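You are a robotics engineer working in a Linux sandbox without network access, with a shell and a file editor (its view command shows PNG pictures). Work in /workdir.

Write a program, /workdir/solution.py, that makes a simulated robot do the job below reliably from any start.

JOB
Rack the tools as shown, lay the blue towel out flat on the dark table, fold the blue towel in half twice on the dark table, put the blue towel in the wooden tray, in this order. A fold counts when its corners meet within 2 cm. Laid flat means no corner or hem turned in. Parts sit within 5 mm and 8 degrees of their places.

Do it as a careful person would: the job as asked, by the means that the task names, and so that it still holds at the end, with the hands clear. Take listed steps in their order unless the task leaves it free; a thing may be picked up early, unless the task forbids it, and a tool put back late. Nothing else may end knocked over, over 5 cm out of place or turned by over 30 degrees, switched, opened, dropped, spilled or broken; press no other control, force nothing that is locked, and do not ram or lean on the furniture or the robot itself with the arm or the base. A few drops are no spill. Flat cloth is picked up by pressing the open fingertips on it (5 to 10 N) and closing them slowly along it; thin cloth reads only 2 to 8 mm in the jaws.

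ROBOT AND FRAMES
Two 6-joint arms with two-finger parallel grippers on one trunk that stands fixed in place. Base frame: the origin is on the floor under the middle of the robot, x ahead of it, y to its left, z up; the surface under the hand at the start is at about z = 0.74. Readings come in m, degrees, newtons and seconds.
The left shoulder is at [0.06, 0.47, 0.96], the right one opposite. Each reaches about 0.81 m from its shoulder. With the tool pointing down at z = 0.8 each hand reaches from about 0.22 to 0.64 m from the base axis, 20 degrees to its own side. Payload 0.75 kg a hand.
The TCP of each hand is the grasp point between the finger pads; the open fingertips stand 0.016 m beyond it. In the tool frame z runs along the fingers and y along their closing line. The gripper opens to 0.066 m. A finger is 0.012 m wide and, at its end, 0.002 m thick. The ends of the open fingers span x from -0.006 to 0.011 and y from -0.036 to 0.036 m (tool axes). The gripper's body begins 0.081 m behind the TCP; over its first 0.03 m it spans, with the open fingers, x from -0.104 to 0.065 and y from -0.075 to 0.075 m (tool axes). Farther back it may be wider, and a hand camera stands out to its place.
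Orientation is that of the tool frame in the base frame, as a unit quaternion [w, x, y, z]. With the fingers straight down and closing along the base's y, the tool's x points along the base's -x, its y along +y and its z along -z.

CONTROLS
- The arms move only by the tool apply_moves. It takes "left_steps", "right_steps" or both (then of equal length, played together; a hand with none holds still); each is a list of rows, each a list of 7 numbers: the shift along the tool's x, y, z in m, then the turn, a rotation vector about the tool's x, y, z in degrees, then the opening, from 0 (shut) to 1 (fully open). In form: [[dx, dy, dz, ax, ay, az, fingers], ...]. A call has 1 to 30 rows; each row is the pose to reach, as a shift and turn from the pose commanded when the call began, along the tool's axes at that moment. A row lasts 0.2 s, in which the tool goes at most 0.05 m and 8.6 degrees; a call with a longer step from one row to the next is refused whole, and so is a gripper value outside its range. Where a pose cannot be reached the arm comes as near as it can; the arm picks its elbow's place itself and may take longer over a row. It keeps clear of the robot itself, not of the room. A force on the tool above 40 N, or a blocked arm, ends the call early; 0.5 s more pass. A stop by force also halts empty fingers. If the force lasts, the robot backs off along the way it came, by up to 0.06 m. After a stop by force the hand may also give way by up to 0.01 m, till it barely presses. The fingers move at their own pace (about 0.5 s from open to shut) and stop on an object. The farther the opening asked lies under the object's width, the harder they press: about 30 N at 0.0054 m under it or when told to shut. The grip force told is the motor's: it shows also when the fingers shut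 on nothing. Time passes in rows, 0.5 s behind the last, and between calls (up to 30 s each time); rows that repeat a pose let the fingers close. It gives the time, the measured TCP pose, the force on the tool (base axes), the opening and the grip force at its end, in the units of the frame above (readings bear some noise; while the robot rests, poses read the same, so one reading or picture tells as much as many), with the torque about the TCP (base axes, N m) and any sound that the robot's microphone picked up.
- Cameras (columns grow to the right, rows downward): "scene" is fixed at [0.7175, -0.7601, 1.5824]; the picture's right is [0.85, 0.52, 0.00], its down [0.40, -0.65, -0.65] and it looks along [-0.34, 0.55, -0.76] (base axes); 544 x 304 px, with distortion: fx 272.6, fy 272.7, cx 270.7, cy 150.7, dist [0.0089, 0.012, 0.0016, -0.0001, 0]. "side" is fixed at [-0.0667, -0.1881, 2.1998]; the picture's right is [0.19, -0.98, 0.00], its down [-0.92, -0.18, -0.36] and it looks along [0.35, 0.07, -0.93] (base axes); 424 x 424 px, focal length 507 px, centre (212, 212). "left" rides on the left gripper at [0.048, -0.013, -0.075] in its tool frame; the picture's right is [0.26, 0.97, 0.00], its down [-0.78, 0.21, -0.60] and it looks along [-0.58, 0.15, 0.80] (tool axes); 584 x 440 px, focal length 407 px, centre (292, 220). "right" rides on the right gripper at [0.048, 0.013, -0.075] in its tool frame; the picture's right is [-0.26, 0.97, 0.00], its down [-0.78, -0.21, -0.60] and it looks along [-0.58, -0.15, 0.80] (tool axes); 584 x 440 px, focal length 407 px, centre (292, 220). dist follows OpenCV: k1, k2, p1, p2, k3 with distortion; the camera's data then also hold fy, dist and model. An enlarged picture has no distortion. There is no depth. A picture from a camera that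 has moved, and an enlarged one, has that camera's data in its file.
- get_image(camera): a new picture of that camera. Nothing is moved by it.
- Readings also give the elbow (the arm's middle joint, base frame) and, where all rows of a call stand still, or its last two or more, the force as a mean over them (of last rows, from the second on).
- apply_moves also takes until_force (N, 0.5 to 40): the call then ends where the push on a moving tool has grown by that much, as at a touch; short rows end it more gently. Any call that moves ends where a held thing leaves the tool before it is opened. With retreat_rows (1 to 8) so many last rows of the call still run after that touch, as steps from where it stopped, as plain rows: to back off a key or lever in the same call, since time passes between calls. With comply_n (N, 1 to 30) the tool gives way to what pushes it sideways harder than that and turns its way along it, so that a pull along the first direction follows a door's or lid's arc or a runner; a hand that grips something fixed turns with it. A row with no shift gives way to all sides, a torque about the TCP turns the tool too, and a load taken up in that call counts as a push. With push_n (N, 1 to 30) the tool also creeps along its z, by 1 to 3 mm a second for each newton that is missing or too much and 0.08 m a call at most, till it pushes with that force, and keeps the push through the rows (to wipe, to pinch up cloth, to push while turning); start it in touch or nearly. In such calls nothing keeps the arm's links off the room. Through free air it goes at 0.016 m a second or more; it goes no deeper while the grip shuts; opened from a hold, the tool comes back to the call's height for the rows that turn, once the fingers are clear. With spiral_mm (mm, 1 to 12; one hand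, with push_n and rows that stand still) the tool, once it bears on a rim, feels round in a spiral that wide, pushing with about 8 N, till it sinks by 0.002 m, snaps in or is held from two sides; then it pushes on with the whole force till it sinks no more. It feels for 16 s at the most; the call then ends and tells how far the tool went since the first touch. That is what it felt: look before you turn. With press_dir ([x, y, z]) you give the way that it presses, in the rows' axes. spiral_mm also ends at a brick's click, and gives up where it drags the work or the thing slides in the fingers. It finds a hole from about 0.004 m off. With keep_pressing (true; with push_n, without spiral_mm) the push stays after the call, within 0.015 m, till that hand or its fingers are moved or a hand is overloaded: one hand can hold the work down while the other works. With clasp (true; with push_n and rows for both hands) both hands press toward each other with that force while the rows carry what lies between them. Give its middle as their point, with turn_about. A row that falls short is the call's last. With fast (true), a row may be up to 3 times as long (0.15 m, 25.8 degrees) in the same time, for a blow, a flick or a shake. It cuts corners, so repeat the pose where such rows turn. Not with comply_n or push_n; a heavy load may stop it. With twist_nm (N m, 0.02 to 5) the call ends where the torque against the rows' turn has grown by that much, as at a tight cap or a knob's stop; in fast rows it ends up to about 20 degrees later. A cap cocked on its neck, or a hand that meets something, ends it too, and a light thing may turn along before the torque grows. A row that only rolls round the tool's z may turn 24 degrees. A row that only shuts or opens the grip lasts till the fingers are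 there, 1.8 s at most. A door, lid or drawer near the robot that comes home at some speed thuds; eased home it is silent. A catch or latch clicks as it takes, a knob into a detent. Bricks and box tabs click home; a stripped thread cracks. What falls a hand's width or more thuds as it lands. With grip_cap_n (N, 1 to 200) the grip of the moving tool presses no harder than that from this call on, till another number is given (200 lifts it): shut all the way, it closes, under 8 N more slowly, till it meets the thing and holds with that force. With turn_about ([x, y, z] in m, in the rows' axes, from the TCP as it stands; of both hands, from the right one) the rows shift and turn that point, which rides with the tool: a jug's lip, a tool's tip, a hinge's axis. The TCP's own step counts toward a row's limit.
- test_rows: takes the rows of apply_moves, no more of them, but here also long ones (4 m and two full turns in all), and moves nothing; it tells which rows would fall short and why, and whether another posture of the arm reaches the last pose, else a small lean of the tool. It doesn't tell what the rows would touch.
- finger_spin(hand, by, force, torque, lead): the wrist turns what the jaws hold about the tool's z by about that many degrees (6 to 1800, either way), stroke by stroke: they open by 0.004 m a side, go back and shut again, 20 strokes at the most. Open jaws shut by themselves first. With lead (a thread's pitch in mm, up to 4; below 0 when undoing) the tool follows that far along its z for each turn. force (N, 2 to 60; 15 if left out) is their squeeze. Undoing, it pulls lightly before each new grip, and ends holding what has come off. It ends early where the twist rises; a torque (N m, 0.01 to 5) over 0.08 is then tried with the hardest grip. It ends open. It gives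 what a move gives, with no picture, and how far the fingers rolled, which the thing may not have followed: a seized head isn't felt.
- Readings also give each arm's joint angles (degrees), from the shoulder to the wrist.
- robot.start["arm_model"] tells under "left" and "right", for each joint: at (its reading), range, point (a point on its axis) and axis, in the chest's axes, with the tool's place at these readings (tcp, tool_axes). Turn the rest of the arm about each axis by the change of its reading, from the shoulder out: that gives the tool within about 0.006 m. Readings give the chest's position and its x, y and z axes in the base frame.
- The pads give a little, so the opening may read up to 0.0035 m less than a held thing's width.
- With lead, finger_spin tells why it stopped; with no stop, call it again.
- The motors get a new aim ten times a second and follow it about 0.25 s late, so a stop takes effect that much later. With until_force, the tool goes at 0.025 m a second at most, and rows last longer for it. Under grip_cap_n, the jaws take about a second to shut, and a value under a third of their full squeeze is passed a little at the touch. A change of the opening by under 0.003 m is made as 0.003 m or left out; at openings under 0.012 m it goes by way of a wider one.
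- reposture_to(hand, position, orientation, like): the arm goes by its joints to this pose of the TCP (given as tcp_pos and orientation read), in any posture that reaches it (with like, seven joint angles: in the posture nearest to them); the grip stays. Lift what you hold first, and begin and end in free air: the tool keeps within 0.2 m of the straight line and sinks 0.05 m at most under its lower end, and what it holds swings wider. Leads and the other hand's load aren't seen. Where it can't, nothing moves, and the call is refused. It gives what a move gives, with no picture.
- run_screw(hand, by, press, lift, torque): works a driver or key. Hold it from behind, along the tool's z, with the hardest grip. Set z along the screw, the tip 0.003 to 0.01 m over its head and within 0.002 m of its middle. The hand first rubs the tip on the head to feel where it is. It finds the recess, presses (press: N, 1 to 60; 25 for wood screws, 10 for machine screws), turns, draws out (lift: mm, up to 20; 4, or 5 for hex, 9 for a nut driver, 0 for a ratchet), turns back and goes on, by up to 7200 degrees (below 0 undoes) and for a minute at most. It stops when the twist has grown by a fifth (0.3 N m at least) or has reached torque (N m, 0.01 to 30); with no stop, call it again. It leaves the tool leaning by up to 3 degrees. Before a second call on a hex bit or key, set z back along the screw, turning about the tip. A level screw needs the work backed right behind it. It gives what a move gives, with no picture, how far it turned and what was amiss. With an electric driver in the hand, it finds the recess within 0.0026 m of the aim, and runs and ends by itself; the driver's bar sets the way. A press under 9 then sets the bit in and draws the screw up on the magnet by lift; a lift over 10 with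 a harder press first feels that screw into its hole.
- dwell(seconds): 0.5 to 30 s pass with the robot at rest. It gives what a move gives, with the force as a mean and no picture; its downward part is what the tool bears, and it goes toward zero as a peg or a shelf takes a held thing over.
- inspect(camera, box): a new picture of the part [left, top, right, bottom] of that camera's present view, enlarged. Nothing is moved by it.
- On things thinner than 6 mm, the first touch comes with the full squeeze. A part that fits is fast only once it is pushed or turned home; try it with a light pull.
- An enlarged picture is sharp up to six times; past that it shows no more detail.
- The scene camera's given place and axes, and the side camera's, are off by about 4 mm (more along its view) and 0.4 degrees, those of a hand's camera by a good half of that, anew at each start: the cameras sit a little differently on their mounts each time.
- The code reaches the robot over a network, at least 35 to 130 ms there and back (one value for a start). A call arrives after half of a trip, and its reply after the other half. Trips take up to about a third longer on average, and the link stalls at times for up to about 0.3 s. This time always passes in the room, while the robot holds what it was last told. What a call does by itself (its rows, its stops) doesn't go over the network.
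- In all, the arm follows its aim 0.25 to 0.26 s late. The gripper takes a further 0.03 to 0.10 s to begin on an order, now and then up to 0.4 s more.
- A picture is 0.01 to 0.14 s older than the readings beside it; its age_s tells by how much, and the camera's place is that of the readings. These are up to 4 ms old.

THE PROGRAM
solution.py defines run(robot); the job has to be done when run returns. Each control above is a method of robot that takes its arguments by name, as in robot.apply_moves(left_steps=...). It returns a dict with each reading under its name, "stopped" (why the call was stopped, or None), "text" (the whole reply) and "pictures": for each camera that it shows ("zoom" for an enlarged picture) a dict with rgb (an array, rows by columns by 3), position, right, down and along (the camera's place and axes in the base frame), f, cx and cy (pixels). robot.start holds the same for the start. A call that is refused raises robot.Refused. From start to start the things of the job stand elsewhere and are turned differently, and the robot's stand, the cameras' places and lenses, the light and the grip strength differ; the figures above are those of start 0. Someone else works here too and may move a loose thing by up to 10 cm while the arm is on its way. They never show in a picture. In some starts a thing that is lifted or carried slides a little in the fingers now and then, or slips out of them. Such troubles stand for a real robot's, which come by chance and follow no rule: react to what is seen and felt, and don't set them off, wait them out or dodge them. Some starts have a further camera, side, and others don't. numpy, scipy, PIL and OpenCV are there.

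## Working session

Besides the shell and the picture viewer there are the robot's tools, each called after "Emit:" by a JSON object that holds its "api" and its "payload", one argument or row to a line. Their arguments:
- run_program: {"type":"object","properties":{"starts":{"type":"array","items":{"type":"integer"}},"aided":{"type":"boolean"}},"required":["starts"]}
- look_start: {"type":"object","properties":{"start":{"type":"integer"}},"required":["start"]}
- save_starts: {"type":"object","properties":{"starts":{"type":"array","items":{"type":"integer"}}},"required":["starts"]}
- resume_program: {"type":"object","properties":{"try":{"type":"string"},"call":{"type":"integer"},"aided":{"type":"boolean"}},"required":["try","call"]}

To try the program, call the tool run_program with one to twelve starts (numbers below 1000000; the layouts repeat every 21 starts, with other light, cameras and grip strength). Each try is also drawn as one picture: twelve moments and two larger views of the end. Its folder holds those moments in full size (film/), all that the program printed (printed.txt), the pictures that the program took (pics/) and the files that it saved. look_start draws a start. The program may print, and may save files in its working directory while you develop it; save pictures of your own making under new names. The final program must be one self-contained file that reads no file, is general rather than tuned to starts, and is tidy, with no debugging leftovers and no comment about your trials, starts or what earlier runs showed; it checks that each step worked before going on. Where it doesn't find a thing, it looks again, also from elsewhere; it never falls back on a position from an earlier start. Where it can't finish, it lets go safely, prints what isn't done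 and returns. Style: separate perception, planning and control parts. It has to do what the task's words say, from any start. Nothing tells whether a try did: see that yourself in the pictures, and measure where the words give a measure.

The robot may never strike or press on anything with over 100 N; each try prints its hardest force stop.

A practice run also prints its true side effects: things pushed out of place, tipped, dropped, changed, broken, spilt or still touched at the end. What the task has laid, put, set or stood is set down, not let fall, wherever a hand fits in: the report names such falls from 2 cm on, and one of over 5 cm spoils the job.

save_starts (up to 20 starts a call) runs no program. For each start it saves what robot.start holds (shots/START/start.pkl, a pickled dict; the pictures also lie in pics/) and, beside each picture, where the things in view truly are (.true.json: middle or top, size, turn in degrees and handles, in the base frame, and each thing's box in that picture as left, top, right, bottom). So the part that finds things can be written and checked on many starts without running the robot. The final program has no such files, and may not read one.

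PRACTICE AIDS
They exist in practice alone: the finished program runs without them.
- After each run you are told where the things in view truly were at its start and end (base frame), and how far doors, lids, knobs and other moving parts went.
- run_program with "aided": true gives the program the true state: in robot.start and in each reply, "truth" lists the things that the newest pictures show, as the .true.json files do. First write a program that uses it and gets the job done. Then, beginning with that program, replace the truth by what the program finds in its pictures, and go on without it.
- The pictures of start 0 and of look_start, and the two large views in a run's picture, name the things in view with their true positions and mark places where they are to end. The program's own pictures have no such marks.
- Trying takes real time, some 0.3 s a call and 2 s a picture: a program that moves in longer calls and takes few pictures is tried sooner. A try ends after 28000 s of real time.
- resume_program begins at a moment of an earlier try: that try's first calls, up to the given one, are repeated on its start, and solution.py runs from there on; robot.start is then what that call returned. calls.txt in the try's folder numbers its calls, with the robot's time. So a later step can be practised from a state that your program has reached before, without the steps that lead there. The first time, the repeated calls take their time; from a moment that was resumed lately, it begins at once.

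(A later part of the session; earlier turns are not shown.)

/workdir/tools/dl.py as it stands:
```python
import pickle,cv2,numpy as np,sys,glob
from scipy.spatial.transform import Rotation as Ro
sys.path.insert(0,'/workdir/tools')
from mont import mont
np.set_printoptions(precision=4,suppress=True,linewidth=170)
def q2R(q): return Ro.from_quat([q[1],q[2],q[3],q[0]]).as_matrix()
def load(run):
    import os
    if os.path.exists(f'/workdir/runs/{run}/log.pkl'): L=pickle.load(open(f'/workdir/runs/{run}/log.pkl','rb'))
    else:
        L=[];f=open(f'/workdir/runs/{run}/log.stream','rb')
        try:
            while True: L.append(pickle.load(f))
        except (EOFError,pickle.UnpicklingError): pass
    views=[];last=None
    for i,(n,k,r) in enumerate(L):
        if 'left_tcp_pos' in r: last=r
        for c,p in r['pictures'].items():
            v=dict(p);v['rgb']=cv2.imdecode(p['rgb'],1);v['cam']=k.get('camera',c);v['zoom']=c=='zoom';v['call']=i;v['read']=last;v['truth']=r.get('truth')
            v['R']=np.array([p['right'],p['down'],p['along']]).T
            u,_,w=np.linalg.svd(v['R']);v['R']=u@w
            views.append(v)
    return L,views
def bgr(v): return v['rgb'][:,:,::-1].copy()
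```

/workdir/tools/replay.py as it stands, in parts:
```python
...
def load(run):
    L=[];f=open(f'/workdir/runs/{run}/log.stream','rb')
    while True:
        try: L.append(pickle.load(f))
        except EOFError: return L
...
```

```bash
cd /workdir; cat src/d_thing_sight.py; cat exp/dev3.py exp/r1.py; cat tools/r.sh
```

```text
# ======================================================================================
# Perception: finding the rigid things
# ======================================================================================

Sighting = namedtuple("Sighting", "pose fit")


def standing(place, yaw=0.0):
    return Pose(at_height(place, TABLE_Z), turn(2, yaw))


def edge_field(image):
    """The edges of a colour image with even contrast, as the cosine and sine of twice their normal's angle."""
    dx, dy = (cv2.Sobel(image, cv2.CV_32F, *order) / 8.0 for order in ((1, 0), (0, 1)))
    field = np.dstack([(dx * dx - dy * dy).sum(-1), 2.0 * (dx * dy).sum(-1)])
    return field / (cv2.GaussianBlur(np.hypot(field[..., 0], field[..., 1]), (0, 0), 1.5) + 0.03)[..., None]


def normal_code(tangents):
    """What the edge field holds on an edge that runs this way."""
    x, y = np.moveaxis(unit(tangents), -1, 0)
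    return np.stack([y * y - x * x, -2.0 * x * y], -1)


def soft_picture(view, sigma):
    return cv2.GaussianBlur(np.sqrt(view.rgb.astype(np.float32) + 8.0), (0, 0), sigma)


def edge_pyramid(view):
    if view.edges is None:
        view.edges = [edge_field(soft_picture(view, 0.8)) * view.clear[..., None]]
        for _ in range(4):
            view.edges.append(cv2.pyrDown(view.edges[-1]))
    return view.edges


def edge_support(shape, poses, view):
    """How well the view shows the contour at each of these poses, which are much alike: a sum, and the number of its points."""
    edges = shape.contour((view.pose.p - poses.p[0]) @ poses.R[0])
    points = poses.p[0] + edges[:, :3] @ poses.R[0].T
    seen = view.sees(points)
    if seen.sum() < 8:
        return np.zeros(len(poses.p)), 0
    pixels = view.project(poses.p[:, None] + edges[seen, :3] @ np.swapaxes(poses.R, 1, 2))[0]
    code = normal_code(view.project(points[seen] + 1e-4 * edges[seen, 3:] @ poses.R[0].T)[0] - pixels[0])
    level = int(np.clip(np.log2(length(pixels - pixels[0]).mean() + 1e-6) - 0.5, 0, 4))
    return (view.sample(edge_pyramid(view)[level], pixels / 2 ** level) * code).sum((1, 2)), seen.sum()


def fit_of(shape, pose, views):
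    """About 1 if all of the contour that is in view shows at this pose, about 0 if the thing is not there."""
    total, count = np.sum([[s[0], n] for view in views for s, n in [edge_support(shape, Pose(pose.p[None], pose.R[None]), view)]], 0)
    return total / (count + 20.0)


def align(shape, pose, views, spread, about=None):
    """The pose nearby at which the shape fits the views best.

    spread tells how far it may be shifted along and turned about the axes of a frame, by default the thing's own.
    """
    about, spread = about or pose, np.array(spread, float)
    random = np.random.default_rng(0)
    mean, covariance = np.zeros(6), np.eye(6)

    def moved(steps):
        R = about.R @ from_rotvec(steps[..., 3:] * spread[3:]) @ about.R.T
        return Pose(about.p + (steps[..., :3] * spread[:3]) @ about.R.T + R @ (pose.p - about.p), R @ pose.R)

    for _ in range(5 + 3 * np.count_nonzero(spread)):
        steps = np.vstack([mean, random.multivariate_normal(mean, covariance, 40 * np.count_nonzero(spread))]) * (spread > 0)
        sums, counts = zip(*(edge_support(shape, moved(steps), view) for view in views))
        best = steps[np.argsort(0.002 * (steps ** 2).sum(1) - np.sum(sums, 0) / (sum(counts) + 20.0))[:len(steps) // 6]]
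        covariance = 0.25 * covariance + 0.75 * (best - mean).T @ (best - mean) / len(best)
        mean = best.mean(0)
    return Sighting(moved(mean), fit_of(shape, moved(mean), views))


def align_standing(shape, pose, views, shift=0.003):
    return align(shape, pose, views, (shift, shift, 0.0, 0.0, 0.0, 500.0 * shift * np.sign(np.ptp(shape.yaws))))


def level_field(views, chart, z):
    """The edges that the views agree on at this height, on the chart."""
    total, weight = np.zeros(chart.shape + (2,), np.float32), np.full(chart.shape, 0.7, np.float32)
    for view in views:
        seen = cv2.erode(view.coverage(chart, z, 0.35).astype(np.uint8), disc(2))
        if seen.any():
            blur = max(0.4 * chart.step * view.K[0, 0] / (view.pose.p[2] - z), 0.6)
            total += edge_field(view.flatten(soft_picture(view, blur), chart, z)) * seen[..., None]
            weight += seen
    return cv2.GaussianBlur(total / weight[..., None], (0, 0), 0.8)


def red_spots(views, chart, z):
    """From 0 to 1: how much each cell looks like a small spot that is redder than wood or copper."""
    total, weight = np.zeros(chart.shape, np.float32), np.full(chart.shape, 0.3, np.float32)
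    for view in views:
        red, green, blue = np.moveaxis(soft_picture(view, 1.0) ** 2, -1, 0)
        tint, seen = view.flatten((red - green - 1.2 * np.abs(green - blue)) / red, chart, z), view.coverage(chart, z, 0.35)
        total += seen * np.clip(8.0 * (tint - np.maximum(masked_blur(tint, seen, 0.01 / chart.step), 0.0)), 0.0, 1.0)
        weight += seen
    return cv2.GaussianBlur(total / weight, (0, 0), 0.002 / chart.step)


def likely_places(shape, views, chart, allowed, count):
    """The poses on the allowed cells of the chart where the shape's level edges show best."""
    edges = shape.level_edges
    half = int(shape.reach / chart.step) + 2
    wide = Chart(chart.low - half * chart.step, chart.place(np.array(chart.shape) - 1 + half), chart.step)
    fields = {z: level_field(views, wide, TABLE_Z + z) for z in np.unique(edges[:, 2])}
    red = None if shape.red_spot is None else red_spots(views, wide, TABLE_Z + shape.red_spot[2])
    best, best_yaw = np.full((2,) + chart.shape, -1.0, np.float32)
    for yaw in np.arange(shape.yaws[0], shape.yaws[1] + 1e-6, np.degrees(2.0 * chart.step / shape.reach)):
        R = turn(2, yaw)[:2, :2]
        cells, code = np.round(edges[:, :2] @ R.T / chart.step).astype(int) + half, normal_code((edges[:, 3:5] @ R.T)[:, ::-1])
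        score = np.zeros(chart.shape, np.float32)
        for z, field in fields.items():
            kernel = np.zeros((2 * half + 1,) * 2 + (2,), np.float32)
            np.add.at(kernel, tuple(cells[edges[:, 2] == z].T), code[edges[:, 2] == z])
            score += cv2.matchTemplate(field, kernel, cv2.TM_CCORR)
        if red is not None:
            row, column = np.round(R @ shape.red_spot[:2] / chart.step).astype(int) + half
            score *= red[row:row + chart.shape[0], column:column + chart.shape[1]]
        best_yaw[score > best] = yaw
        best = np.maximum(best, score)
    best *= allowed
    peaks = np.argwhere((best == ndimage.maximum_filter(best, int(0.02 / chart.step))) & (best > 0.4 * best.max()))
    peaks = sorted(peaks, key=lambda cell: -best[tuple(cell)])[:count]
    return [standing(chart.place(cell), best_yaw[tuple(cell)]) for cell in peaks]


def nearest_views(shape, pose, views, count=5):
    """The views that show the most of a thing at this pose from the nearest."""
    points = pose.p + shape.edges[::3, :3] @ pose.R.T
    return sorted(views, key=lambda view: -view.sees(points).mean() / length(view.pose.p - pose.p))[:count]


def find(shape, views, low, high, taken):
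    """The best sighting of a thing that stands between these corners and off the solids that are taken; or None."""
    chart = Chart(low, high, max(0.0015, shape.reach / 45))
    places = chart.places()
    allowed = np.all([np.ones(chart.shape, bool)] + [solid.ground_distance(places) > 0.008 for solid in taken], 0)
    sightings = [align_standing(shape, pose, nearest_views(shape, pose, views)) for pose in likely_places(shape, views, chart, allowed, 3)]
    return max(sightings, key=lambda sighting: sighting.fit, default=None)


def align_held(shape, held, pivot, view, slide):
    """How a thing lies in the fingers, in the tool frame, if it may have slid about so far from there and swung about its pivot."""
    grip = within(view.tool, Pose(held.p + held.R @ pivot, np.eye(3)))
    found = align(shape, within(view.tool, held), [view], (slide, 0.0, slide, 0.0, 1500.0 * slide, 0.0), grip)
    return Sighting(relative(view.tool, found.pose), found.fit)


def free_width(views):
    """How far to the left the table is seen to run before a wall rises from it."""
    chart = Chart((0.27, 0.55), (0.85, 0.95), 0.004)
    seen = np.any([view.coverage(chart, sine=0.35) for view in views], 0).sum(0)
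    ends = (level_field(views, chart, TABLE_Z)[..., 0].sum(0) > 0.1 * (seen + 20)) | (seen < 5)
    return chart.place((0, np.argmax(np.append(ends, True))))[1] - 0.008


def outline_of(shape, pose):
    return pose.p + shape.edges[:, :3] @ pose.R.T


def solids_of(shape, pose):
    yaw = bearing(pose.R[:, 0])
    return [Solid(pose.p + pose.R @ (x, y, 0.0), pose.p[2] + top, (a, b), yaw, radius) for x, y, a, b, radius, top in shape.blocks]


def plan_pinch(pl,*a,**k):
    c=pinch_choices(pl,*a,**k);return (0,c[0]) if c else None
def tc(robot,k=None):
    c=np.array(robot.truth['blue towel']['own_corners']);return c if k is None else c[k]
def snap(b,h,tag=''):
    b.look(h);note(tag,'w %.4f'%b.arms[h].width,'F',b.arms[h].force.round(0),'tip',(b.arms[h].fingertip*1e3).round(0),corners(b.robot))
def ramp(b,grips,step=.005,hold=0):
    n=max(int(np.ceil(max(abs(b.arms[h].grip-g) for h,g in grips.items())/step)),1)
    qv=np.outer(np.arange(n+hold)%2,np.eye(6)[5])*0.8
    b.play({h:b.arms[h].command+qv for h in grips},{h:np.append(np.linspace(b.arms[h].grip,g,n+1)[1:],[g]*hold) for h,g in grips.items()})
def down(b,h,place,closing,opening,depth=-.005,slack=10):
    f=plan_pinch(b.planners[h],place,direction(closing),slack=slack,other=False);t=b.models[h].forward(f[1].posture)
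    b.travel({h:b.models[h].inverse(raised(t,.06))},hold=1,grips={h:opening},gap=.015)
    for z in (.025,.008,depth): b.settle({h:raised(t,z)})
    return t
def move(b,h,d,speed=.06,**k):
    a=b.arms[h].aim;b.shift({h:Pose(a.p+np.array(d),a.R)},speed,1,**k)
def variant():
    import fcntl
    with open('/workdir/exp/counter','r+') as f:
        fcntl.flock(f,fcntl.LOCK_EX);n=int(f.read() or 0);f.seek(0);f.write(str(n+1));f.truncate()
    note('variant',n);print('variant',n);return n
def remove(b,T,name,to,h='left'):
    t=T[name];c=np.array(t['centre']);b.room.solids.pop(name)
    f=plan_pinch(b.planners[h],c[:2],direction(0.),slack=90.,z=c[2]-.005,other=False);p=b.models[h].forward(f[1].posture)
    b.travel({h:b.models[h].inverse(raised(p,.09))},hold=1,grips={h:.066},gap=.015);b.settle({h:p});b.set_grips({h:0.});b.lift([h],.15)
    q=Pose(at_height(to,p.p[2]+.01),p.R);b.travel({h:b.models[h].inverse(raised(q,.12))},gap=.01);b.settle({h:q});b.set_grips({h:.066});b.lift([h],.15)
def shove(b,T,name,d,h='left'):
    t=T[name];c=np.array(t['centre']);b.room.solids.pop(name)
    f=plan_pinch(b.planners[h],c[:2],direction(0.),slack=90.,z=t['foot_top_z'][1],other=False);p=b.models[h].forward(f[1].posture)
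    b.travel({h:b.models[h].inverse(raised(p,.05))},hold=1,grips={h:.02},gap=.015);b.settle({h:raised(p,.01)});b.settle({h:raised(p,-.006)});move(b,h,d);b.lift([h],.1)
def edge_pinch(b,W,h,edge,way,d=.036,out=.012,L=5.,F=8.,an=1):
    a=b.arms[h];op=d+out
    f=plan_pinch(b.planners[h],edge+(d-op/2)*way,way,slack=0.,other=False);t=b.models[h].forward(f[1].posture);s=f[1].inner;W.inner[h]=s
    t=raised(tool_at(t.p+t.R@FINGERTIP,t.R@turn(0,-s*L)),op/2*abs(np.sin(np.radians(L)))-.002)
    b.travel({h:b.models[h].inverse(raised(t,.035))},hold=1,grips={h:op},gap=.005)
    for z in (.01,-.001): b.settle({h:raised(t,z)})
    b.press([h],F,4);l0=s*np.degrees(np.arcsin(a.pose.R[2,1]));b.look(h)
    W.work_fingers([h],np.append(np.linspace(op,0,9)[1:],[0.]*3),F,an,grip_cap_n=15);b.look(h)
    note('edge %.1f/%.0f'%(a.width*1e3,a.squeeze),'lean %.1f'%l0,'tip',(a.fingertip*1e3).round(),'off %.0f'%((a.fingertip[:2]-edge)@way*1e3),corners(b.robot))
VAR={}
def spread_of(robot):
    c=tc(robot);return 'D01 %.0f D23 %.0f D03 %.0f D12 %.0f max %.0f'%(*[1e3*length(c[i]-c[j]) for i,j in ((0,1),(2,3),(0,3),(1,2))],1e3*length(c[:,None]-c).max())
def tray_of(T):
    t=T['wooden tray'];return Rectangle(np.array(t['centre'][:2]),turn(2,t['yaw'])[:2,:2].T,0)
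NAMES={'stand':'tool stand','shaker':'small shaker','strainer':'strainer top','jigger':'copper jigger','muddler':'walnut muddler','spoon':'short bar spoon','cap':'shaker cap','tray':'wooden tray','leaflet':'leaflet'}
def miss(b,h,t,tag=''):
    a=b.arms[h];note('  miss',((a.pose.p-t.p)*1e3).round(1),to_rotvec(a.pose.R@t.R.T).round(1),'F',a.force.round(0),tag)
def told(b,name,pose):
    t=b.robot.truth.get(NAMES[name])
    if not t: return ''
    mid=pose.p+pose.R@(UP*(SHAFT_Z-.001 if name=='spoon' else t['size'][2]/2 if name=='stand' else SHAPES[name].height/2))
    return 'est-true %s tilt %.1f/%s'%(((mid-t['centre'])*1e3).round(1),np.degrees(np.arccos(min(pose.R[2,2],1))),t.get('tilt'))
def seated(b,name):
    T=b.robot.truth;t=T.get(NAMES[name]);s=T.get('tool stand')
    if not(t and s): return ''
    d=(np.array(t['centre'])-s['centre'])@turn(2,s['yaw']);w=HOLES['shaker'][:2] if name in STACK else HOLES[name][:2] if name in HOLES else (0,FORK_Y)
    return '%s foot %.3f tilt %s%s'%(((d[:2]-w)*1e3).round(1),t['foot_top_z'][0],t.get('tilt'),' yaw %.0f'%wrap(t['yaw']-s['yaw']) if name=='spoon' else '')
def true_wall(b):
    import sys;sys.path.insert(0,'/workdir/tools');from lay import things
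    b.room.wall_y=things(int(hashlib_key(None))%21)['dark tableT']['top'][1]+.74
def offset(b,name):
    T=b.robot.truth;t=T.get(NAMES[name]);s=T.get(NAMES[PARTS[name].support])
    if PARTS[name].support=='stand' or not(t and s): return seated(b,name)
    return '%s foot %.3f tilt %s/%s'%(((np.array(t['centre'])-s['centre'])[:2]*1e3).round(1),t['foot_top_z'][0],t.get('tilt'),s.get('tilt'))
SURVEY_ALWAYS=True;TMAX=520
def main(robot):
    b,views=boot(robot);note('wall',b.room.wall_y);X=Things(b);note('missing',X.search(list(SHAPES),views));K=Racking(b,X)
    for n in PARTS:
        try: K.rack(n)
        except (Slip,Trouble) as e: note('FAIL',n,repr(e),traceback.format_exc().split('\n')[-4:-3]);b.look('left');b.look('scene');break
#!/bin/bash
# r.sh run [grep -v pattern]
grep -v -E "seek|matches${2:+|$2}" /workdir/runs/$1/o.txt | sed -E 's/ +/ /g; s/\[ /[/g; s/ \]/]/g; s/([0-9]\.[0-9]{3})[0-9]+/\1/g; s/\. / /g; s/\.\]/]/g; s/^\[([0-9]+) [0-9]+s\]/\1/; s/est-true/e/; s/-0 /0 /g; s/0\.([0-9])/.\1/g' | cut -c1-${W:-150}
```

```bash
cd /workdir; tools/r.sh 039_start7 | sed -n '/RACK strainer/,$p' | head -40; echo ======; tools/r.sh 039_start13 'miss' | sed -n '/RACK jigger/,$p' | head -40; echo =====;  tools/r.sh 039_start12 'miss' | sed -n '/RACK jigger/,$p' | head -30; echo =====;  tools/r.sh 039_start3 'miss' | tail -8
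```

```text
65 == RACK strainer left -6.0 1.6 tilt 24
67 sight strainer .82 [-.817 -.354 0]
69 sight strainer .73 [-.325 -.007 0]
70 miss [1.4 0 1.5] [-.2 0 -.2] F [0 0 3] 
71 miss [0 .5 .7] [-.3 0 .3] F [1 0 2] 
72 miss [.1 -.6 15.8] [0 -.4 .1] F [-3 1 1] push 1
73 miss [.2 1 11.2] [.2 0 0] F [-4 2 1] push 1
74 miss [-.7 .9 5.9] [.2 .2 .1] F [-4 2 2] push 0
75 miss [-.1 -.7 .5] [-.2 .2 -.1] F [-3 1 2] push 0
78 gripped .028 fit .61 [-3 0 1.3] e [-2.1 -1.1 -1] tilt .0/1
80 held .61 .58 .58
82 held .61 .52 .62
82 stand .00 0 [0 0 0] e [-2.1 -4.8 .5] tilt .0/0
84 stand .00 0 [0 0 0] e [-2.1 -4.8 .5] tilt .0/0
85 miss [.8 1.5 2.1] [-.4 -.1 .1] F [1 0 1] 
86 miss [-.8 .8 -.8] [.2 -.1 .1] F [-2 2 -0] 
87 miss [-1.8 -1.4 -0] [-.3 .2 -.5] F [-6 2 -1] 
88 miss [0 -.8 .4] [0 0 -0] F [-7 5 -0] 
89 above [1 -3] foot .850 tilt 1/0
90 miss [1.1 1.5 8.2] [0 -.2 0] F [0 0 2] push 1
91 miss [2.4 .1 6.7] [-.4 -.6 .5] F [1 0 4] push 3
92 miss [2 0 6.5] [-.4 -.5 .5] F [1 0 10] push 7
93 miss [1.2 0 6.6] [-.1 -.2 .3] F [3 -2 16] push 11
94 miss [0 -.3 6.3] [0 0 .1] F [-1 0 18] push 15
95 miss [.2 -.6 6.2] [-.1 -.2 0] F [3 -1 25] push 19
96 miss [-.4 .1 6.1] [0 .1 0] F [-2 1 26] push 23
97 miss [-.9 .4 5.5] [-.1 .5 .2] F [-3 3 28] push 26
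98 miss [-.8 -.4 4.4] [-.3 .5 .8] F [0 1 31] push 29
99 ! {'heard': 'snap'}
99 miss [-1.9 .8 -2.1] [.7 .8 0] F [-2 0 4] push 27
100 miss [6.4 -2.6 33.9] [-1.3 -3.3 -0] F [5 -2 -3] eased
101 in 33.9 True [-2 1] foot .873 tilt 2/2
104 check .00 [0 0 0] e [19.9 41.2 88] tilt .0/85 SEAT [11.1 201.2] foot .737 tilt 85
106 stand 1.26 55 [.1 -.2 0] e [-2 -5 .5] tilt .0/0
106 check .01 [4.4 7.2 0] e [185.2 45.2 88] tilt .0/85 SEAT [9.8 203.7] foot .734 tilt 85
108 stand 1.27 55 [0 -.3 0] e [-2 -5.3 .5] tilt .0/0
108 check -.03 [.3 -2 0] e [195.1 43.5 88] tilt .0/85 SEAT [9.8 203.7] foot .734 tilt 85
112 == RACK strainer left -45.0 1.2 tilt 24
114 sight strainer .0 [-.000 .000 0]
114 SLIP ~~~~~~~~~~^^^^^^^^^^^^^^^^^^^^^^^^^^^^^^^^^^^ .048 {'name': 'strainer top', 'centre': [.398, .119, .774], 'size': [.065, .065, .048], 'yaw': 
======
137 == RACK jigger left .0 1.6 tilt 54
139 sight jigger .61 [.161 -.466 0]
141 sight jigger 1.1 [-.746 -.260 0]
149 gripped .041 fit .36 [-4.8 0 3] e [-3.3 -1.5 -.5] tilt .0/3
151 held .36 .41 .67 [-1.7 0 3] [0 .1 0] e [-.6 -2.2 -1.2] tilt .5/4
153 held .67 .51 .46
153 stand .00 0 [0 0 0] e [-4.3 -6.2 .5] tilt .0/0
155 stand .00 0 [0 0 0] e [-4.3 -6.2 .5] tilt .0/0
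158 above [2.1 -.8] foot .777 tilt 3
163 in 2.0 False [4 .4] foot .770 tilt 4
166 held .67 .26 .45
166 stand .00 0 [0 0 0] e [-4.3 -6.2 .5] tilt .0/0
168 stand .00 0 [0 0 0] e [-4.3 -6.2 .5] tilt .0/0
171 above [3.5 -.4] foot .779 tilt 4
177 in 19.7 False [4.3 -1] foot .769 tilt 5
180 held .67 .35 .49 [-2.4 -.2 5.5] [0 .5 0] e [.6 -1.4 -5.2] tilt 1.2/5
180 stand .00 0 [0 0 0] e [-4.3 -6.2 .5] tilt .0/0
182 stand .00 0 [0 0 0] e [-4.3 -6.2 .5] tilt .0/0
189 above [1.7 -5.2] foot .775 tilt 5
195 in 19.5 False [5.1 -7.3] foot .770 tilt 7
198 held .49 .15 .35 [.5 0 -5.1] [0 -1.5 -0] e [-1.9 -1.9 -2.2] tilt 1.2/6
198 stand .00 0 [0 0 0] e [-4.3 -6.2 .5] tilt .0/0
200 stand .00 0 [0 0 0] e [-4.3 -6.2 .5] tilt .0/0
204 above [1.7 -5.2] foot .776 tilt 7
210 in 2.4 False [1.4 -3.8] foot .768 tilt 9
213 held .35 .21 .31
213 stand .00 0 [0 0 0] e [-4.3 -6.2 .5] tilt .0/0
215 stand .00 0 [0 0 0] e [-4.3 -6.2 .5] tilt .0/0
218 above [5.6 -6.5] foot .775 tilt 9
224 in 2.8 False [7.2 -3.9] foot .768 tilt 9
227 held .35 .23 .25
227 stand .00 0 [0 0 0] e [-4.3 -6.2 .5] tilt .0/0
229 stand .00 0 [0 0 0] e [-4.3 -6.2 .5] tilt .0/0
232 above [2.7 -3.5] foot .775 tilt 9
238 in 2.0 False [2.7 -3.5] foot .768 tilt 9
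241 held .35 .19 .32 [-1.6 0 .1] [0 -.5 0] e [-.6 -.7 -1.3] tilt .7/9
241 stand .00 0 [0 0 0] e [-4.3 -6.2 .5] tilt .0/0
243 stand .00 0 [0 0 0] e [-4.3 -6.2 .5] tilt .0/0
247 above [2.8 -7.1] foot .774 tilt 9
252 in 21.7 False [4.5 -8.2] foot .768 tilt 10
=====
170 == RACK jigger left -82.5 5.5 tilt 36
172 sight jigger .69 [-1.311 1.740 0]
174 sight jigger .66 [.287 .135 0]
184 gripped .039 fit 1.13 [-.8 0 3.7] e [-5.8 3.1 -.5] tilt .0/1
186 held 1.13 1.12 1.11
188 held 1.13 .87 .97
188 stand .00 1 [0 0 0] e [-4.5 6 .5] tilt .0/0
190 stand .00 4 [0 0 0] e [-4.5 6 .5] tilt .0/0
194 above [-.6 -.4] foot .776 tilt 0
199 in 21.9 False [-.6 .6] foot .771 tilt 1
202 held 1.13 .51 .79
202 stand .00 2 [0 0 0] e [-4.5 6 .5] tilt .0/0
204 stand .00 5 [0 0 0] e [-4.5 6 .5] tilt .0/0
207 above [-.6 .6] foot .776 tilt 2
212 in 21.9 False [-1.8 3.6] foot .771 tilt 2
215 held 1.13 .57 .75
215 stand .00 2 [0 0 0] e [-4.5 6 .5] tilt .0/0
217 stand .00 5 [0 0 0] e [-4.5 6 .5] tilt .0/0
224 above [-.7 2.6] foot .775 tilt 1
229 in 22.8 False [-1.9 4.6] foot .772 tilt 2
232 held 1.13 .50 .75
232 stand .00 7 [0 0 0] e [-4.5 6 .5] tilt .0/0
234 stand .00 4 [0 0 0] e [-4.5 6 .5] tilt .0/0
239 above [-2.5 -1.5] foot .777 tilt 1
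246 in 18.9 False [-.5 -2.4] foot .769 tilt 5
249 held 1.13 .07 .44
249 stand .00 2 [0 0 0] e [-4.5 6 .5] tilt .0/0
251 stand .00 6 [0 0 0] e [-4.5 6 .5] tilt .0/0
258 above [-1.7 2.6] foot .774 tilt 7
264 in 19.1 False [-1.9 5.6] foot .769 tilt 5
=====
161 above [0 -.3] foot .775 tilt 0
172 in -3.3 False [-.5 .6] foot .748 tilt 1
175 check .36 [-.8 -2.1 0] e [9.7 -4.1 .5] tilt .0/0 SEAT [0 -.3] foot .748 tilt 0
177 stand .81 113 [-1.6 -6.3 0] e [6.9 -9.3 .5] tilt .0/0
177 check .38 [7 .7 0] e [8.7 -1.5 .5] tilt .0/0 SEAT [0 -.3] foot .748 tilt 0
179 stand .55 65 [4.6 -4 0] e [11.6 -13.3 .5] tilt .0/0
179 check .19 [-4.9 4.7 0] e [.6 -9.3 .5] tilt .0/0 SEAT [0 -.3] foot .748 tilt 0
207 FAIL jigger Trouble('the jigger is not found') [' File "solution.py", line 1935, in rack']
```

```bash
cd /workdir; for r in runs/039_*; do echo $r; tools/r.sh $(basename $r) | grep -A3 -B1 snap | cut -c1-110; done | head -120; cat exp/dev.py
```

```text
runs/039_start11
runs/039_start12
127 miss [1.2 -.4 -2.1] [.1 -.5 -.2] F [-1 -1 7] push 5
128 ! {'heard': 'snap'}
128 miss [.7 -.4 -3.6] [-.3 -.3 -.1] F [-3 1 12] push 7
129 miss [.8 -.5 -3.4] [-.2 -.2 -.2] F [-1 0 5] eased
130 in -3.4 True [0 0] foot .838 tilt 0/0
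--
164 miss [1.5 -.5 -1.1] [-.3 -.4 .2] F [2 0 11] push 8
165 ! {'heard': 'snap'}
165 miss [.7 -.3 -2.9] [-.6 -.3 .2] F [-2 0 14] push 11
166 miss [.2 0 -2.6] [-.4 -.2 .3] F [3 -2 3] eased
167 in -2.6 True [0 0] foot .872 tilt 0/0
runs/039_start13
97 miss [2 .1 7.3] [-.1 -.5 -.3] F [4 -2 13] push 8
98 ! {'heard': 'snap'}
98 miss [-.5 1.3 .3] [.7 .4 .6] F [-1 1 13] push 6
99 miss [-.8 1.9 .5] [.5 .7 .6] F [-3 3 5] eased
100 in .5 True [0 0] foot .838 tilt 0/0
--
131 miss [3.1 -1.6 -.5] [-.6 -.8 -.2] F [3 -2 9] push 5
132 ! {'heard': 'snap'}
132 miss [1 -.6 -2] [-.1 -.3 -.1] F [2 -1 10] push 8
133 miss [.7 -.1 -2.2] [-.1 -.2 -.1] F [2 0 4] eased
134 in -2.2 True [0 0] foot .872 tilt 1/1
runs/039_start15
92 miss [1.5 .2 -1.4] [-.1 -.6 0] F [-1 0 8] push 4
93 ! {'heard': 'snap'}
93 miss [1.2 .3 -2.5] [-.1 -.3 0] F [-5 0 11] push 7
94 miss [1.3 .3 -2.6] [-.1 -.3 0] F [0 -1 6] eased
95 in -2.6 True [0 0] foot .838 tilt 0/0
--
126 miss [1.8 .1 -.1] [-.2 -.4 .3] F [2 -1 11] push 4
127 ! {'heard': 'snap'}
127 miss [.8 .5 -1] [.2 -.4 0] F [4 -1 15] push 7
128 miss [.4 .5 -.8] [.2 -.3 0] F [-7 1 1] eased
129 in -.8 True [0 0] foot .872 tilt 0/0
runs/039_start2
94 miss [-.3 .7 7.5] [.1 0 -.2] F [-8 3 31] push 27
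95 ! {'heard': 'snap'}
95 miss [-1.9 .6 -.7] [.2 1.1 .6] F [-4 2 33] push 25
96 miss [-1.6 .5 -.1] [.1 1.1 .5] F [-1 0 7] eased
97 in -.1 True [0 0] foot .838 tilt 0/0
--
128 miss [1 -.4 .7] [0 -.5 -0] F [3 -1 11] push 7
129 ! {'heard': 'snap'}
129 miss [-.1 .1 -.4] [-.1 -.2 .3] F [-3 0 14] push 10
130 miss [-.3 .2 -.1] [-.1 -.1 .2] F [-3 1 3] eased
131 in -.1 True [0 0] foot .872 tilt 0/0
runs/039_start3
94 miss [1.3 -.5 1.2] [-.1 -.7 0] F [0 -1 11] push 5
95 ! {'heard': 'snap'}
95 miss [.4 -.7 0] [.1 -.2 0] F [-5 3 14] push 8
96 miss [.5 -1 -.1] [.1 -.2 0] F [-1 -1 7] eased
97 in -.1 True [0 -1] foot .838 tilt 0/0
--
128 miss [-.7 .5 3] [.2 .4 0] F [4 0 13] push 8
129 ! {'heard': 'snap'}
129 miss [-2 .8 -2.4] [.2 .9 -.1] F [4 -2 14] push 8
130 miss [-2.1 .7 -2.5] [.1 .9 .1] F [2 0 6] eased
131 in -2.5 True [0 0] foot .872 tilt 1/0
runs/039_start7
98 miss [-.8 -.4 4.4] [-.3 .5 .8] F [0 1 31] push 29
99 ! {'heard': 'snap'}
99 miss [-1.9 .8 -2.1] [.7 .8 0] F [-2 0 4] push 27
100 miss [6.4 -2.6 33.9] [-1.3 -3.3 -0] F [5 -2 -3] eased
101 in 33.9 True [-2 1] foot .873 tilt 2/2
runs/039_start9
import pickle, time, os, sys, traceback
np.set_printoptions(precision=4,suppress=True,linewidth=200)
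class Spy:
    def __init__(s,robot):
        s.r=robot;s.start=robot.start;s.Refused=robot.Refused;s.truth={};s.body=None
        if robot.start.get('t',1)>0:
            z=pickle.load(open('/workdir/cal/start%s.pkl'%hashlib_key(robot),'rb')) if os.path.exists('/workdir/cal/start%s.pkl'%hashlib_key(robot)) else pickle.load(open('/workdir/shots/%s/start.pkl'%hashlib_key(robot),'rb'))
            s.start={**z,**robot.start,'pictures':z['pictures'],'arm_model':z['arm_model']}
        elif int(hashlib_key(robot))>39: pickle.dump(dict(robot.start),open('/workdir/cal/start%s.pkl'%hashlib_key(robot),'wb'))
        s.f=open('log.stream','wb');s.n=0;s.t=robot.start.get('t',0);s.rec('start',{},s.start,0)
    def rec(s,name,k,r,w):
        d=dict(r);d['pictures']={c:{a:(cv2.imencode('.png',v)[1] if a=='rgb' else v) for a,v in p.items()} for c,p in r.get('pictures',{}).items()};d['wall']=w
        if s.body: d['errors']={h:m.errors.copy() for h,m in s.body.models.items()}
        for t in r.get('truth') or []: s.truth[t['name']+('T' if 'top' in t else '')]=t
        s.t=r.get('t',s.t)
        pickle.dump((name,k,d),s.f);s.f.flush()
    def __getattr__(s,name):
        def f(**k):
            if s.t>globals().get('TMAX',1e9): raise SystemExit('time cap')
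            t=time.time();r=getattr(s.r,name)(**k);s.n+=1;s.rec(name,k,r,time.time()-t)
            ex={a:b for a,b in r.items() if not a.startswith(('left_','right_','chest','truth','text','pictures','taken','stops so','stopped in')) and 'joints allow' not in a and a!='t' and b}
            if ex: note('   !',ex)
            return r
        return f
_F=None;SPY=None
def note(*a):
    global _F
    if _F is None: _F=open('o.txt','w')
    print(f'[{SPY.n} {SPY.t:.0f}s]' if SPY else '',*a,file=_F,flush=True)
def show(b,h,tag=''):
    a=b.arms[h];note(tag,h,'pos',(a.pose.p*1e3).round(1),'lag',((a.pose.p-a.aim.p)*1e3).round(1),'F',a.force.round(1),'w',a.width,b.reply[h+'_finger_force'])
def run(robot):
    global SPY
    SPY=Spy(robot);t=time.time();c=time.process_time()
    try: main(SPY)
    except SystemExit as e: note(e)
    except BaseException: note(traceback.format_exc());print(traceback.format_exc()[-200:])
    print('wall %.0f cpu %.0f'%(time.time()-t,time.process_time()-c))
def boot(robot):
    b=Body(robot);robot.body=b;cv2.setNumThreads(1)
    f='/workdir/cal/%s.pkl'%hashlib_key(robot)
    if robot.start['t']>0:
        for h,e in pickle.load(open(f,'rb')).items(): b.models[h].errors=e
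        for h in HANDS:
            b.arms[h].command_known=False
            if b.arms[h].width<.015: b.arms[h].grip=0
        return b,None
    if os.path.exists(f) and not globals().get('SURVEY_ALWAYS'):
        for h,e in pickle.load(open(f,'rb')).items(): b.models[h].errors=e
        return b,None
    views,m=survey(b);note('matches',m,*[b.models[h].errors.round(3) for h in HANDS])
    pickle.dump({h:b.models[h].errors for h in HANDS},open(f,'wb'))
    return b,views
def hashlib_key(robot): return os.path.basename(os.getcwd()).split('start')[1].split('_')[0]
```

```bash
cd /workdir/tools; cat lib.py | head -60; python3 - <<'E'
import pickle
f=open('/workdir/runs/039_start7/log.stream','rb')
L=[]
while True:
    try: L.append(pickle.load(f))
    except EOFError: break
for i in (98,99,100):
    print(L[i][0],L[i][1]);print(L[i][2]['text'][:900]);print()
E
```

```text
import sys,glob,os
os.environ.setdefault('OMP_NUM_THREADS','1');os.environ.setdefault('OPENBLAS_NUM_THREADS','1')
sys.path.insert(0,'/workdir/tools')
from dl import *
for f in sorted(glob.glob('/workdir/src/*.py')): exec(compile(open(f).read(),f,'exec'))
def start_of(L):
    s=dict(L[0][2]);s['pictures']={c:{**p,'rgb':cv2.imdecode(p['rgb'],1)} for c,p in s['pictures'].items()};return s
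def models_of(L):
    s=start_of(L);return {h:ArmModel(h,s) for h in HANDS}
def mkview(v,models):
    h=v['cam'];V=View(v,models.get(h),v['read'][h+'_gripper_width'] if h in HANDS else 0);V.call=v['call'];V.cam=h;V.truth=v.get('truth');V.read=v['read'];return V

def allviews(run,cams=HANDS):
    L,V=load(run);M=models_of(L)
    e=[r['errors'] for _,_,r in L if 'errors' in r]
    if e:
        for h in HANDS: M[h].errors=e[-1][h]
    elif os.path.exists(f'/workdir/runs/{run}/cal.pkl'):
        for h,x in pickle.load(open(f'/workdir/runs/{run}/cal.pkl','rb')).items(): M[h].errors=x
    return L,M,{v['call']:mkview(v,M) for v in V if v['cam'] in cams and v['call']>0 and not v['zoom']}
def tr(v,name):
    for t in v.truth or []:
        if t['name']==name and 'top' not in t: return t
def up(im): return np.ascontiguousarray(im[::-1,::-1,::-1] if im.ndim==3 else im[::-1,::-1])
def truth(L,last=False):
    T={}
    for _,_,r in (L if last else L[::-1]):
        for t in r.get('truth') or []: T[t['name']+('T' if 'top' in t else '')]=t
    return T
apply_moves {'left_steps': [[0.005269026745777467, 0.00047987869056387425, 0.00744865535565889, -0.17620760503295133, 0.831528309728213, 0.16635376664421722, 0.0], [0.005269026745777467, 0.00047987869056387425, 0.00744865535565889, -0.17620760503295133, 0.831528309728213, 0.16635376664421722, 0.0]]}
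t: 119.7
left_tcp_pos: [0.5909, 0.172, 0.8953]
left_orientation: [0.194, 0.231, 0.951, -0.065]
left_force: [0.0, 1.1, 31.1]
left_wrist_torque: [-0.24, 0.29, 0.04]
left_gripper_width: 0.0288
left_finger_force: 29.0
left_joint angles: [28.9, 39.9, 0.0, 64.3, 1.5, 52.3, 1.0]
left_elbow: [0.268, 0.3548, 1.1519]
right_tcp_pos: [0.3371, -0.5246, 1.0623]
right_orientation: [-0.109, -0.667, 0.73, -0.1]
right_force: [0.2, -0.1, -0.7]
right_wrist_torque: [0.04, 0.01, 0.02]
right_gripper_width: 0.0659
right_finger_force: 0.1
right_joint angles: [0.7, -14.5, 0.0, 106.8, -17.0, 89.5, -83.7]
right_elbow: [0.0431, -0.47, 1.265]
left joints allow a turn about the tool's z of: [170.0, -170.0]
chest position: [-0.0004, -0.0002, 0.9599]
chest axes: [[1.0, 0.0, 0.0005], [0.0, 1.0, 0.0002], [-0.0005, -0.0002, 1.0]]

apply_moves {'left_steps': [[0.004129509486319444, 0.0007252771802931608, 0.005590564856512715, -0.07215775329102618, 0.6500215926363719, 0.5110501194332198, 0.0], [0.004129509486319444, 0.0007252771802931608, 0.005590564856512715, -0.07215775329102618, 0.6500215926363719, 0.5110501194332198, 0.0]]}
t: 121.1
left_tcp_pos: [0.5898, 0.1732, 0.8888]
left_orientation: [0.189, 0.239, 0.951, -0.059]
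left_force: [-1.8, 0.4, 4.4]
left_wrist_torque: [0.16, 0.27, -0.05]
left_gripper_width: 0.0288
left_finger_force: 28.9
left_joint angles: [28.9, 40.4, 0.0, 64.5, 1.2, 52.4, 0.1]
left_elbow: [0.2699, 0.354, 1.1499]
right_tcp_pos: [0.3371, -0.5246, 1.0623]
right_orientation: [-0.109, -0.667, 0.73, -0.1]
right_force: [0.6, 0.4, -0.4]
right_wrist_torque: [0.01, 0.0, 0.0]
right_gripper_width: 0.0659
right_finger_force: 0.1
right_joint angles: [0.7, -14.5, 0.0, 106.8, -17.0, 89.5, -83.7]
right_elbow: [0.0431, -0.47, 1.265]
left joints allow a turn about the tool's z of: [170.0, -170.0]
chest position: [0.0, 0.0, 0.9599]
chest axes: [[1.0, 0.0, 0.0001], [0.0, 1.0, 0.0], [-0.0001, 0.0, 1.0]]
heard: snap

apply_moves {'left_steps': [[-0.0035542291978663105, -0.00015522534730483354, -0.004501321182333066, -0.001618308903717571, -0.6613090217375779, 0.022490049398573415, 0.0], [-0.010525239734891162, -0.0004693226428894107, -0.013610815712436459, -0.00481635968392766, -1.981043972813924, 0.06729690022640988, 0.0], [-0.018978432308193946, -0.0008685844538510305, -0.02519257957587802, -0.008741067740501356, -3.625365911707878, 0.1229843415684097, 0.0], [-0.02713827357276156, -0.0012749465936736262, -0.03698321234109538, -0.012584085565086445, -5.263836015740603, 0.17832036979422405, 0.0], [-0.03345231053856167, -0.0016049480831853101, -0.046560552419048, -0.01559915526050152, -6.570460636739641, 0.22233993671583072, 0.0], [-0.03653740017608498, -0.0017715337982225304, -0.051396051370260556, -0.017086774362056682, -7.222406081789758, 0.24426763569463777, 0.0], [-0.03653740017608498, -0.0017715337982225304, -0.051396051370260556, -0.017086774362056682, -7.222406081789758, 0.24426763569463777, 0.0]]}
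t: 123.1
left_tcp_pos: [0.5982, 0.1701, 0.9246]
left_orientation: [0.227, 0.238, 0.942, -0.066]
left_force: [4.9, -2.1, -3.4]
left_wrist_torque: [0.04, 0.1, 0.04]
left_gripper_width: 0.0288
left_finger_force: 28.8
left_joint angles: [28.9, 37.6, 0.0, 63.7, 1.0, 51.4, 0.0]
left_elbow: [0.2622, 0.359, 1.1611]
right_tcp_pos: [0.3371, -0.5246, 1.0623]
right_orientation: [-0.109, -0.667, 0.73, -0.1]
right_force: [1.2, -0.3, -0.5]
right_wrist_torque: [-0.01, 0.0, -0.04]
right_gripper_width: 0.0659
right_finger_force: 0.1
right_joint angles: [0.7, -14.5, 0.0, 106.8, -17.0, 89.5, -83.7]
right_elbow: [0.0431, -0.47, 1.265]
left joints allow a turn about the tool's z of: [170.0, -170.0]
chest position: [0.0001, 0.0, 0.9599]
chest axes: [[1.0, 0.0, 0.0], [0.0, 1.0, 0.0], [0.0, 0.0, 1.0]]
```

```bash
cd /workdir; tools/r.sh 039_start12 | sed -n '/RACK jigger/,$p' | head -48; tools/r.sh 039_start13 | sed -n '/RACK jigger/,$p' | head -26; cat tools/sh.py
```

```text
170 == RACK jigger left -82.5 5.5 tilt 36
172 sight jigger .69 [-1.311 1.740 0]
174 sight jigger .66 [.287 .135 0]
175 miss [.5 .3 -.6] [.1 -.1 .1] F [1 1 3] 
176 miss [-.2 -.1 -.8] [-.1 .4 .1] F [-1 1 1] 
177 miss [.2 -.3 21.5] [0 -.1 .1] F [1 0 2] push 1
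178 miss [-.3 -.2 16.9] [.1 -.2 -0] F [1 0 2] push 1
179 miss [-1.4 -.5 11] [-.1 .3 -.2] F [-1 0 1] push 0
180 miss [-.6 -.5 5.9] [-.3 .2 -0] F [0 0 3] push 0
181 miss [-.7 -.1 .6] [-.2 .3 -0] F [-1 0 2] push 0
184 gripped .039 fit 1.13 [-.8 0 3.7] e [-5.8 3.1 -.5] tilt .0/1
186 held 1.13 1.12 1.11
188 held 1.13 .87 .97
188 stand .00 1 [0 0 0] e [-4.5 6 .5] tilt .0/0
190 stand .00 4 [0 0 0] e [-4.5 6 .5] tilt .0/0
191 miss [-.3 -.1 .3] [.3 -.3 -.1] F [1 0 1] 
192 miss [-.1 -1.2 -1] [-.1 0 -0] F [-7 4 -0] 
193 miss [-.6 -.3 -.9] [.1 .4 -.2] F [4 -2 -3] 
194 above [-.6 -.4] foot .776 tilt 0
195 miss [.5 .5 24.1] [-.1 -.3 .5] F [2 0 1] push 2
196 miss [.6 -.1 22.2] [0 -.1 -.1] F [-1 0 4] push 3
197 miss [.7 -.6 21.9] [.1 -.4 -.4] F [0 -2 8] push 5
198 miss [.6 -.7 21.9] [.2 -.3 -.6] F [1 -2 3] eased
199 in 21.9 False [-.6 .6] foot .771 tilt 1
202 held 1.13 .51 .79
202 stand .00 2 [0 0 0] e [-4.5 6 .5] tilt .0/0
204 stand .00 5 [0 0 0] e [-4.5 6 .5] tilt .0/0
205 miss [.4 -.7 1.3] [-.2 -.1 0] F [2 0 1] 
206 miss [-.2 -.2 -1.1] [-.2 0 .1] F [1 -2 2] 
207 above [-.6 .6] foot .776 tilt 2
208 miss [-.2 -.2 21.9] [-.1 0 0] F [-4 3 2] push 0
209 miss [.5 -.4 21.7] [.2 -.3 -.1] F [-6 3 7] push 4
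210 miss [1.7 -.9 21.6] [.1 -.5 -.2] F [0 0 7] push 5
211 miss [2.1 -.4 21.9] [0 -.5 -.1] F [-1 0 -0] eased
212 in 21.9 False [-1.8 3.6] foot .771 tilt 2
215 held 1.13 .57 .75
215 stand .00 2 [0 0 0] e [-4.5 6 .5] tilt .0/0
217 stand .00 5 [0 0 0] e [-4.5 6 .5] tilt .0/0
218 miss [-.3 .6 .8] [-.1 -.2 .4] F [1 -1 1] 
219 miss [-.6 .8 .4] [.1 -.1 .1] F [0 -2 1] 
220 miss [.5 -.9 0] [.2 0 -.5] F [-7 5 0] 
221 miss [.3 -.7 0] [-.1 .2 .1] F [5 -3 -3] 
222 miss [-.4 .7 -1.7] [.2 0 .2] F [8 -5 -3] 
223 miss [0 -.7 -1.2] [-.2 -.1 -.2] F [4 -4 -4] 
224 above [-.7 2.6] foot .775 tilt 1
225 miss [.5 -.3 24] [-.3 -.4 .2] F [-4 3 1] push 3
226 miss [.1 .5 21.9] [0 -.1 .4] F [-3 0 3] push 3
227 miss [.2 .3 21.8] [.3 .1 -.4] F [-7 5 6] push 5
137 == RACK jigger left .0 1.6 tilt 54
139 sight jigger .61 [.161 -.466 0]
141 sight jigger 1.1 [-.746 -.260 0]
142 miss [.1 -.1 -0] [-.1 .2 .2] F [1 0 3] 
143 miss [.2 -.9 .6] [0 -.2 -.2] F [2 -2 2] 
144 miss [0 -1.4 1.1] [-.1 -.1 -.4] F [-3 -1 3] push 0
145 miss [-.2 -.1 5.8] [-.2 .3 0] F [-3 0 4] push 1
146 miss [.3 .2 .7] [-.1 -.2 0] F [-1 -1 4] push 0
149 gripped .041 fit .36 [-4.8 0 3] e [-3.3 -1.5 -.5] tilt .0/3
151 held .36 .41 .67 [-1.7 0 3] [0 .1 0] e [-.6 -2.2 -1.2] tilt .5/4
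153 held .67 .51 .46
153 stand .00 0 [0 0 0] e [-4.3 -6.2 .5] tilt .0/0
155 stand .00 0 [0 0 0] e [-4.3 -6.2 .5] tilt .0/0
156 miss [.1 .1 .5] [0 .1 -.2] F [-7 7 1] 
157 miss [.5 .4 -.6] [.3 .1 0] F [-7 8 1] 
158 above [2.1 -.8] foot .777 tilt 3
159 miss [-1.3 .4 22.2] [-.1 -.3 .2] F [2 -1 2] push 0
160 miss [1.2 0 2.4] [.3 -.1 -.1] F [-6 6 2] push 3
161 miss [1.7 -.3 2.2] [.1 -.4 -.1] F [3 -4 6] push 5
162 miss [1.3 -.4 20] [.2 -.3 -.3] F [-3 3 3] eased
163 in 2.0 False [4 .4] foot .770 tilt 4
166 held .67 .26 .45
166 stand .00 0 [0 0 0] e [-4.3 -6.2 .5] tilt .0/0
168 stand .00 0 [0 0 0] e [-4.3 -6.2 .5] tilt .0/0
169 miss [.5 -.8 2] [-.3 -.3 0] F [1 -1 1] 
170 miss [.1 0 .5] [.1 -.2 -.4] F [1 -2 1] 
import sys
from lib import *
# usage: sh.py cols scale run:calls,... ...
cols=int(sys.argv[1]);sc=float(sys.argv[2]);ims=[];lab=[]
for a in sys.argv[3:]:
    run,calls=a.split(':');L,M,V=allviews(run,('left','right','scene','side'));S=[]
    for c in calls.split(','):
        if '-' in c: a,b=c.split('-');S+=range(int(a),int(b or 9999)+1)
        else: S.append(int(c))
    for c in S:
        if c not in V: continue
        v=V[c];im=v.rgb.copy();t=tr(v,'blue towel');hand=v.cam in HANDS
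        im=up(im) if hand else im[:,:,::-1].copy()
        if t and not os.environ.get('NOT'):
            for k,p in enumerate(t['own_corners']):
                q,d=v.project(np.array(p))
                if d<=0.01: continue
                q=np.array(v.size)-1-q if hand else q;q=tuple(int(x) for x in q);cv2.circle(im,q,4,(0,0,255),1);cv2.putText(im,str(k),(q[0]+5,q[1]),0,.5,(0,0,255),1)
        ims.append(im);lab.append(f"{run.split('start')[1]}:{c} {v.cam}")
mont(ims,'/workdir/view/a.png',cols,sc,lab)
```

```bash
cd /workdir; for r in runs/039_* runs/038_*; do echo $(basename $r) $(tools/r.sh $(basename $r) | grep -E "RACK|above" | sed -E 's/.*RACK ([a-z]{3})[a-z]* ([lr])[a-z]* [^ ]* [^ ]* tilt ([0-9]+)/|\1 \2 \3:/; s/.*above (\[[^]]*\]).*tilt ([0-9]+).*/\1\2/' | tr '\n' ' ' | cut -c1-260); done
```

```text
039_start11 |sha l 18: [-.4 -1.6]0 |str l 24: [2 -1]1 [4 -2]1 [3 2]0 [-2 14]1 [-2 12]2 [-3 15]1 [-9 13]1 [-4 17]1 [-10 15]1 [-5 12]1 [-8 19]1 [-8 12]0
039_start12 |sha l 24: |sha l 24: [.3 -.2]1 |str l 24: [-1 3]4 [-1 1]4 |cap l 24: [-1 0]1 |jig l 36: [-.6 -.4]0 [-.6 .6]2 [-.7 2.6]1 [-2.5 -1.5]1 [-1.7 2.6]7 [-2.8 3.5]5 [-2.8 3.5]8 [-6 6.3]7 [-3.6 .5]7 [-2 7.5]8 [-7.8 3.2]8 [-1.7 2.6]7
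039_start13 |sha l 12: [.8 1.5]0 |str l 18: [0 -1]0 |cap l 18: [1 0]0 |jig l 54: [2.1 -.8]3 [3.5 -.4]4 [1.7 -5.2]5 [1.7 -5.2]7 [5.6 -6.5]9 [2.7 -3.5]9 [2.8 -7.1]9 [3.6 -4]9 [2.3 -8]9 [7 -6.2]10 [-.6 -5]9 [8.2 -11.7]14
039_start15 |sha l 0: [.4 .2]0 |str l 6: [0 0]2 |cap l 0: [0 -1]0 |jig l 6: [-1.6 -1.4]1 |mud l 12: [-3.6 -.4]1 |spo l 0: [2.8 .9]3
039_start2 |sha l 12: [.5 -.1]0 |str l 18: [1 -1]0 |cap l 18: [0 1]1 |jig l 18: [.4 -.2]1 |mud l 18: [.4 -.8]0 |spo l 0: [2.2 0]0
039_start3 |sha l 0: [-.7 .9]0 |str l 0: [-1 0]1 |cap l 30: [2 -1]0 |jig l 6: [0 -.3]0
039_start7 |sha l 18: [.7 -.7]0 |str l 24: [1 -3]1 |str l 24:
039_start9 |sha l 12: [-2.2 -.3]0 |str l 18: [3 1]0 [3 2]1 [5 3]1 [1 4]1 [2 2]1 [5 5]3 [5 2]2 [10 4]2 [4 0]2 [10 -1]2 [5 4]2 [5 -4]1
038_start11 |sha l 18: |sha l 18: [-15.5 -45.7]1 [-22.1 -68.3]0 [-3.4 -10.8]5
038_start12 |sha l 24: |sha l 24:
038_start13 |sha l 12: [.8 1.5]0 |str l 18: [0 -2]1 [2 -2]1 [3 -1]2 [2 -3]1 [6 -15]1 [4 -11]1 [2 -13]1 [7 -9]1 [1 -13]1 [-177 95]21
038_start15 |sha l 0: |sha l 0: [-.6 .2]0 |str l 6: |str l 12: [-1 -1]0 |cap l 0: [-1 0]0 |jig l 6: [.4 -.4]1 [.4 -.4]1 [-.6 .6]1 [-2.7 -3.3]1 [.4 -1.4]1 |mud l 12: [-6.4 2.7]1 [-8.5 -.2]2 [-9.4 4.8]2 [-1.5 .9]2 [-7.4 2.8]2 [-12.4 2.9]3 [-1.5 .9]3 [-13.4 4]4 [-11.6 -1.1]4
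038_start18 |sha l 0: [.6 -.4]0 |str l 0: [0 -1]0 |cap l 6: [-1 -1]0 |jig l 6: [1.5 .4]1 [1.2 -.5]2 [1.8 1.4]1 [-.1 -1.2]1 [2.1 -.8]1
038_start2 |sha l 12: [.5 -.1]0 |str l 18: [1 -1]0 |cap l 18: [1 0]0 |jig l 18: [-.5 -.6]1 [-1.5 -1]1 [-.9 .3]1
038_start3 |sha l 0: |sha l 0: [-.7 3.2]1 |str l 0: [0 0]0 |cap l 30: [2 0]1 |jig l 6: [-.9 -.7]0 [2.2 -.3]1 [2.7 -3.4]0 [3.6 1.5]0 [0 -2.5]0 [3.6 1.5]0 [.4 1.1]0 [5.8 -2.9]1 [.4 1.1]0 [1.8 -3.8]1 [4.9 1.1]2 [1.3 -3]3
038_start4 |sha l 0: |sha l 0: [-.6 -.7]0 |str l 0: [0 0]0 |cap l 12: [-1 0]1 |jig l 6: [1.6 .4]1 [-2.3 2.2]1 [.3 1]1 |mud l 6: [-1.5 1.9]1
038_start7 |sha l 18: [98.6 94]26
038_start9 |sha l 12: [-1.3 0]0 |str l 18: [5 1]2 [6 0]1 [5 2]1 [5 2]2 [4 2]1 [4 2]1 [4 -1]1 [10 3]0 [5 0]5 [10 -2]0 [6 3]2 [6 -4]2
```

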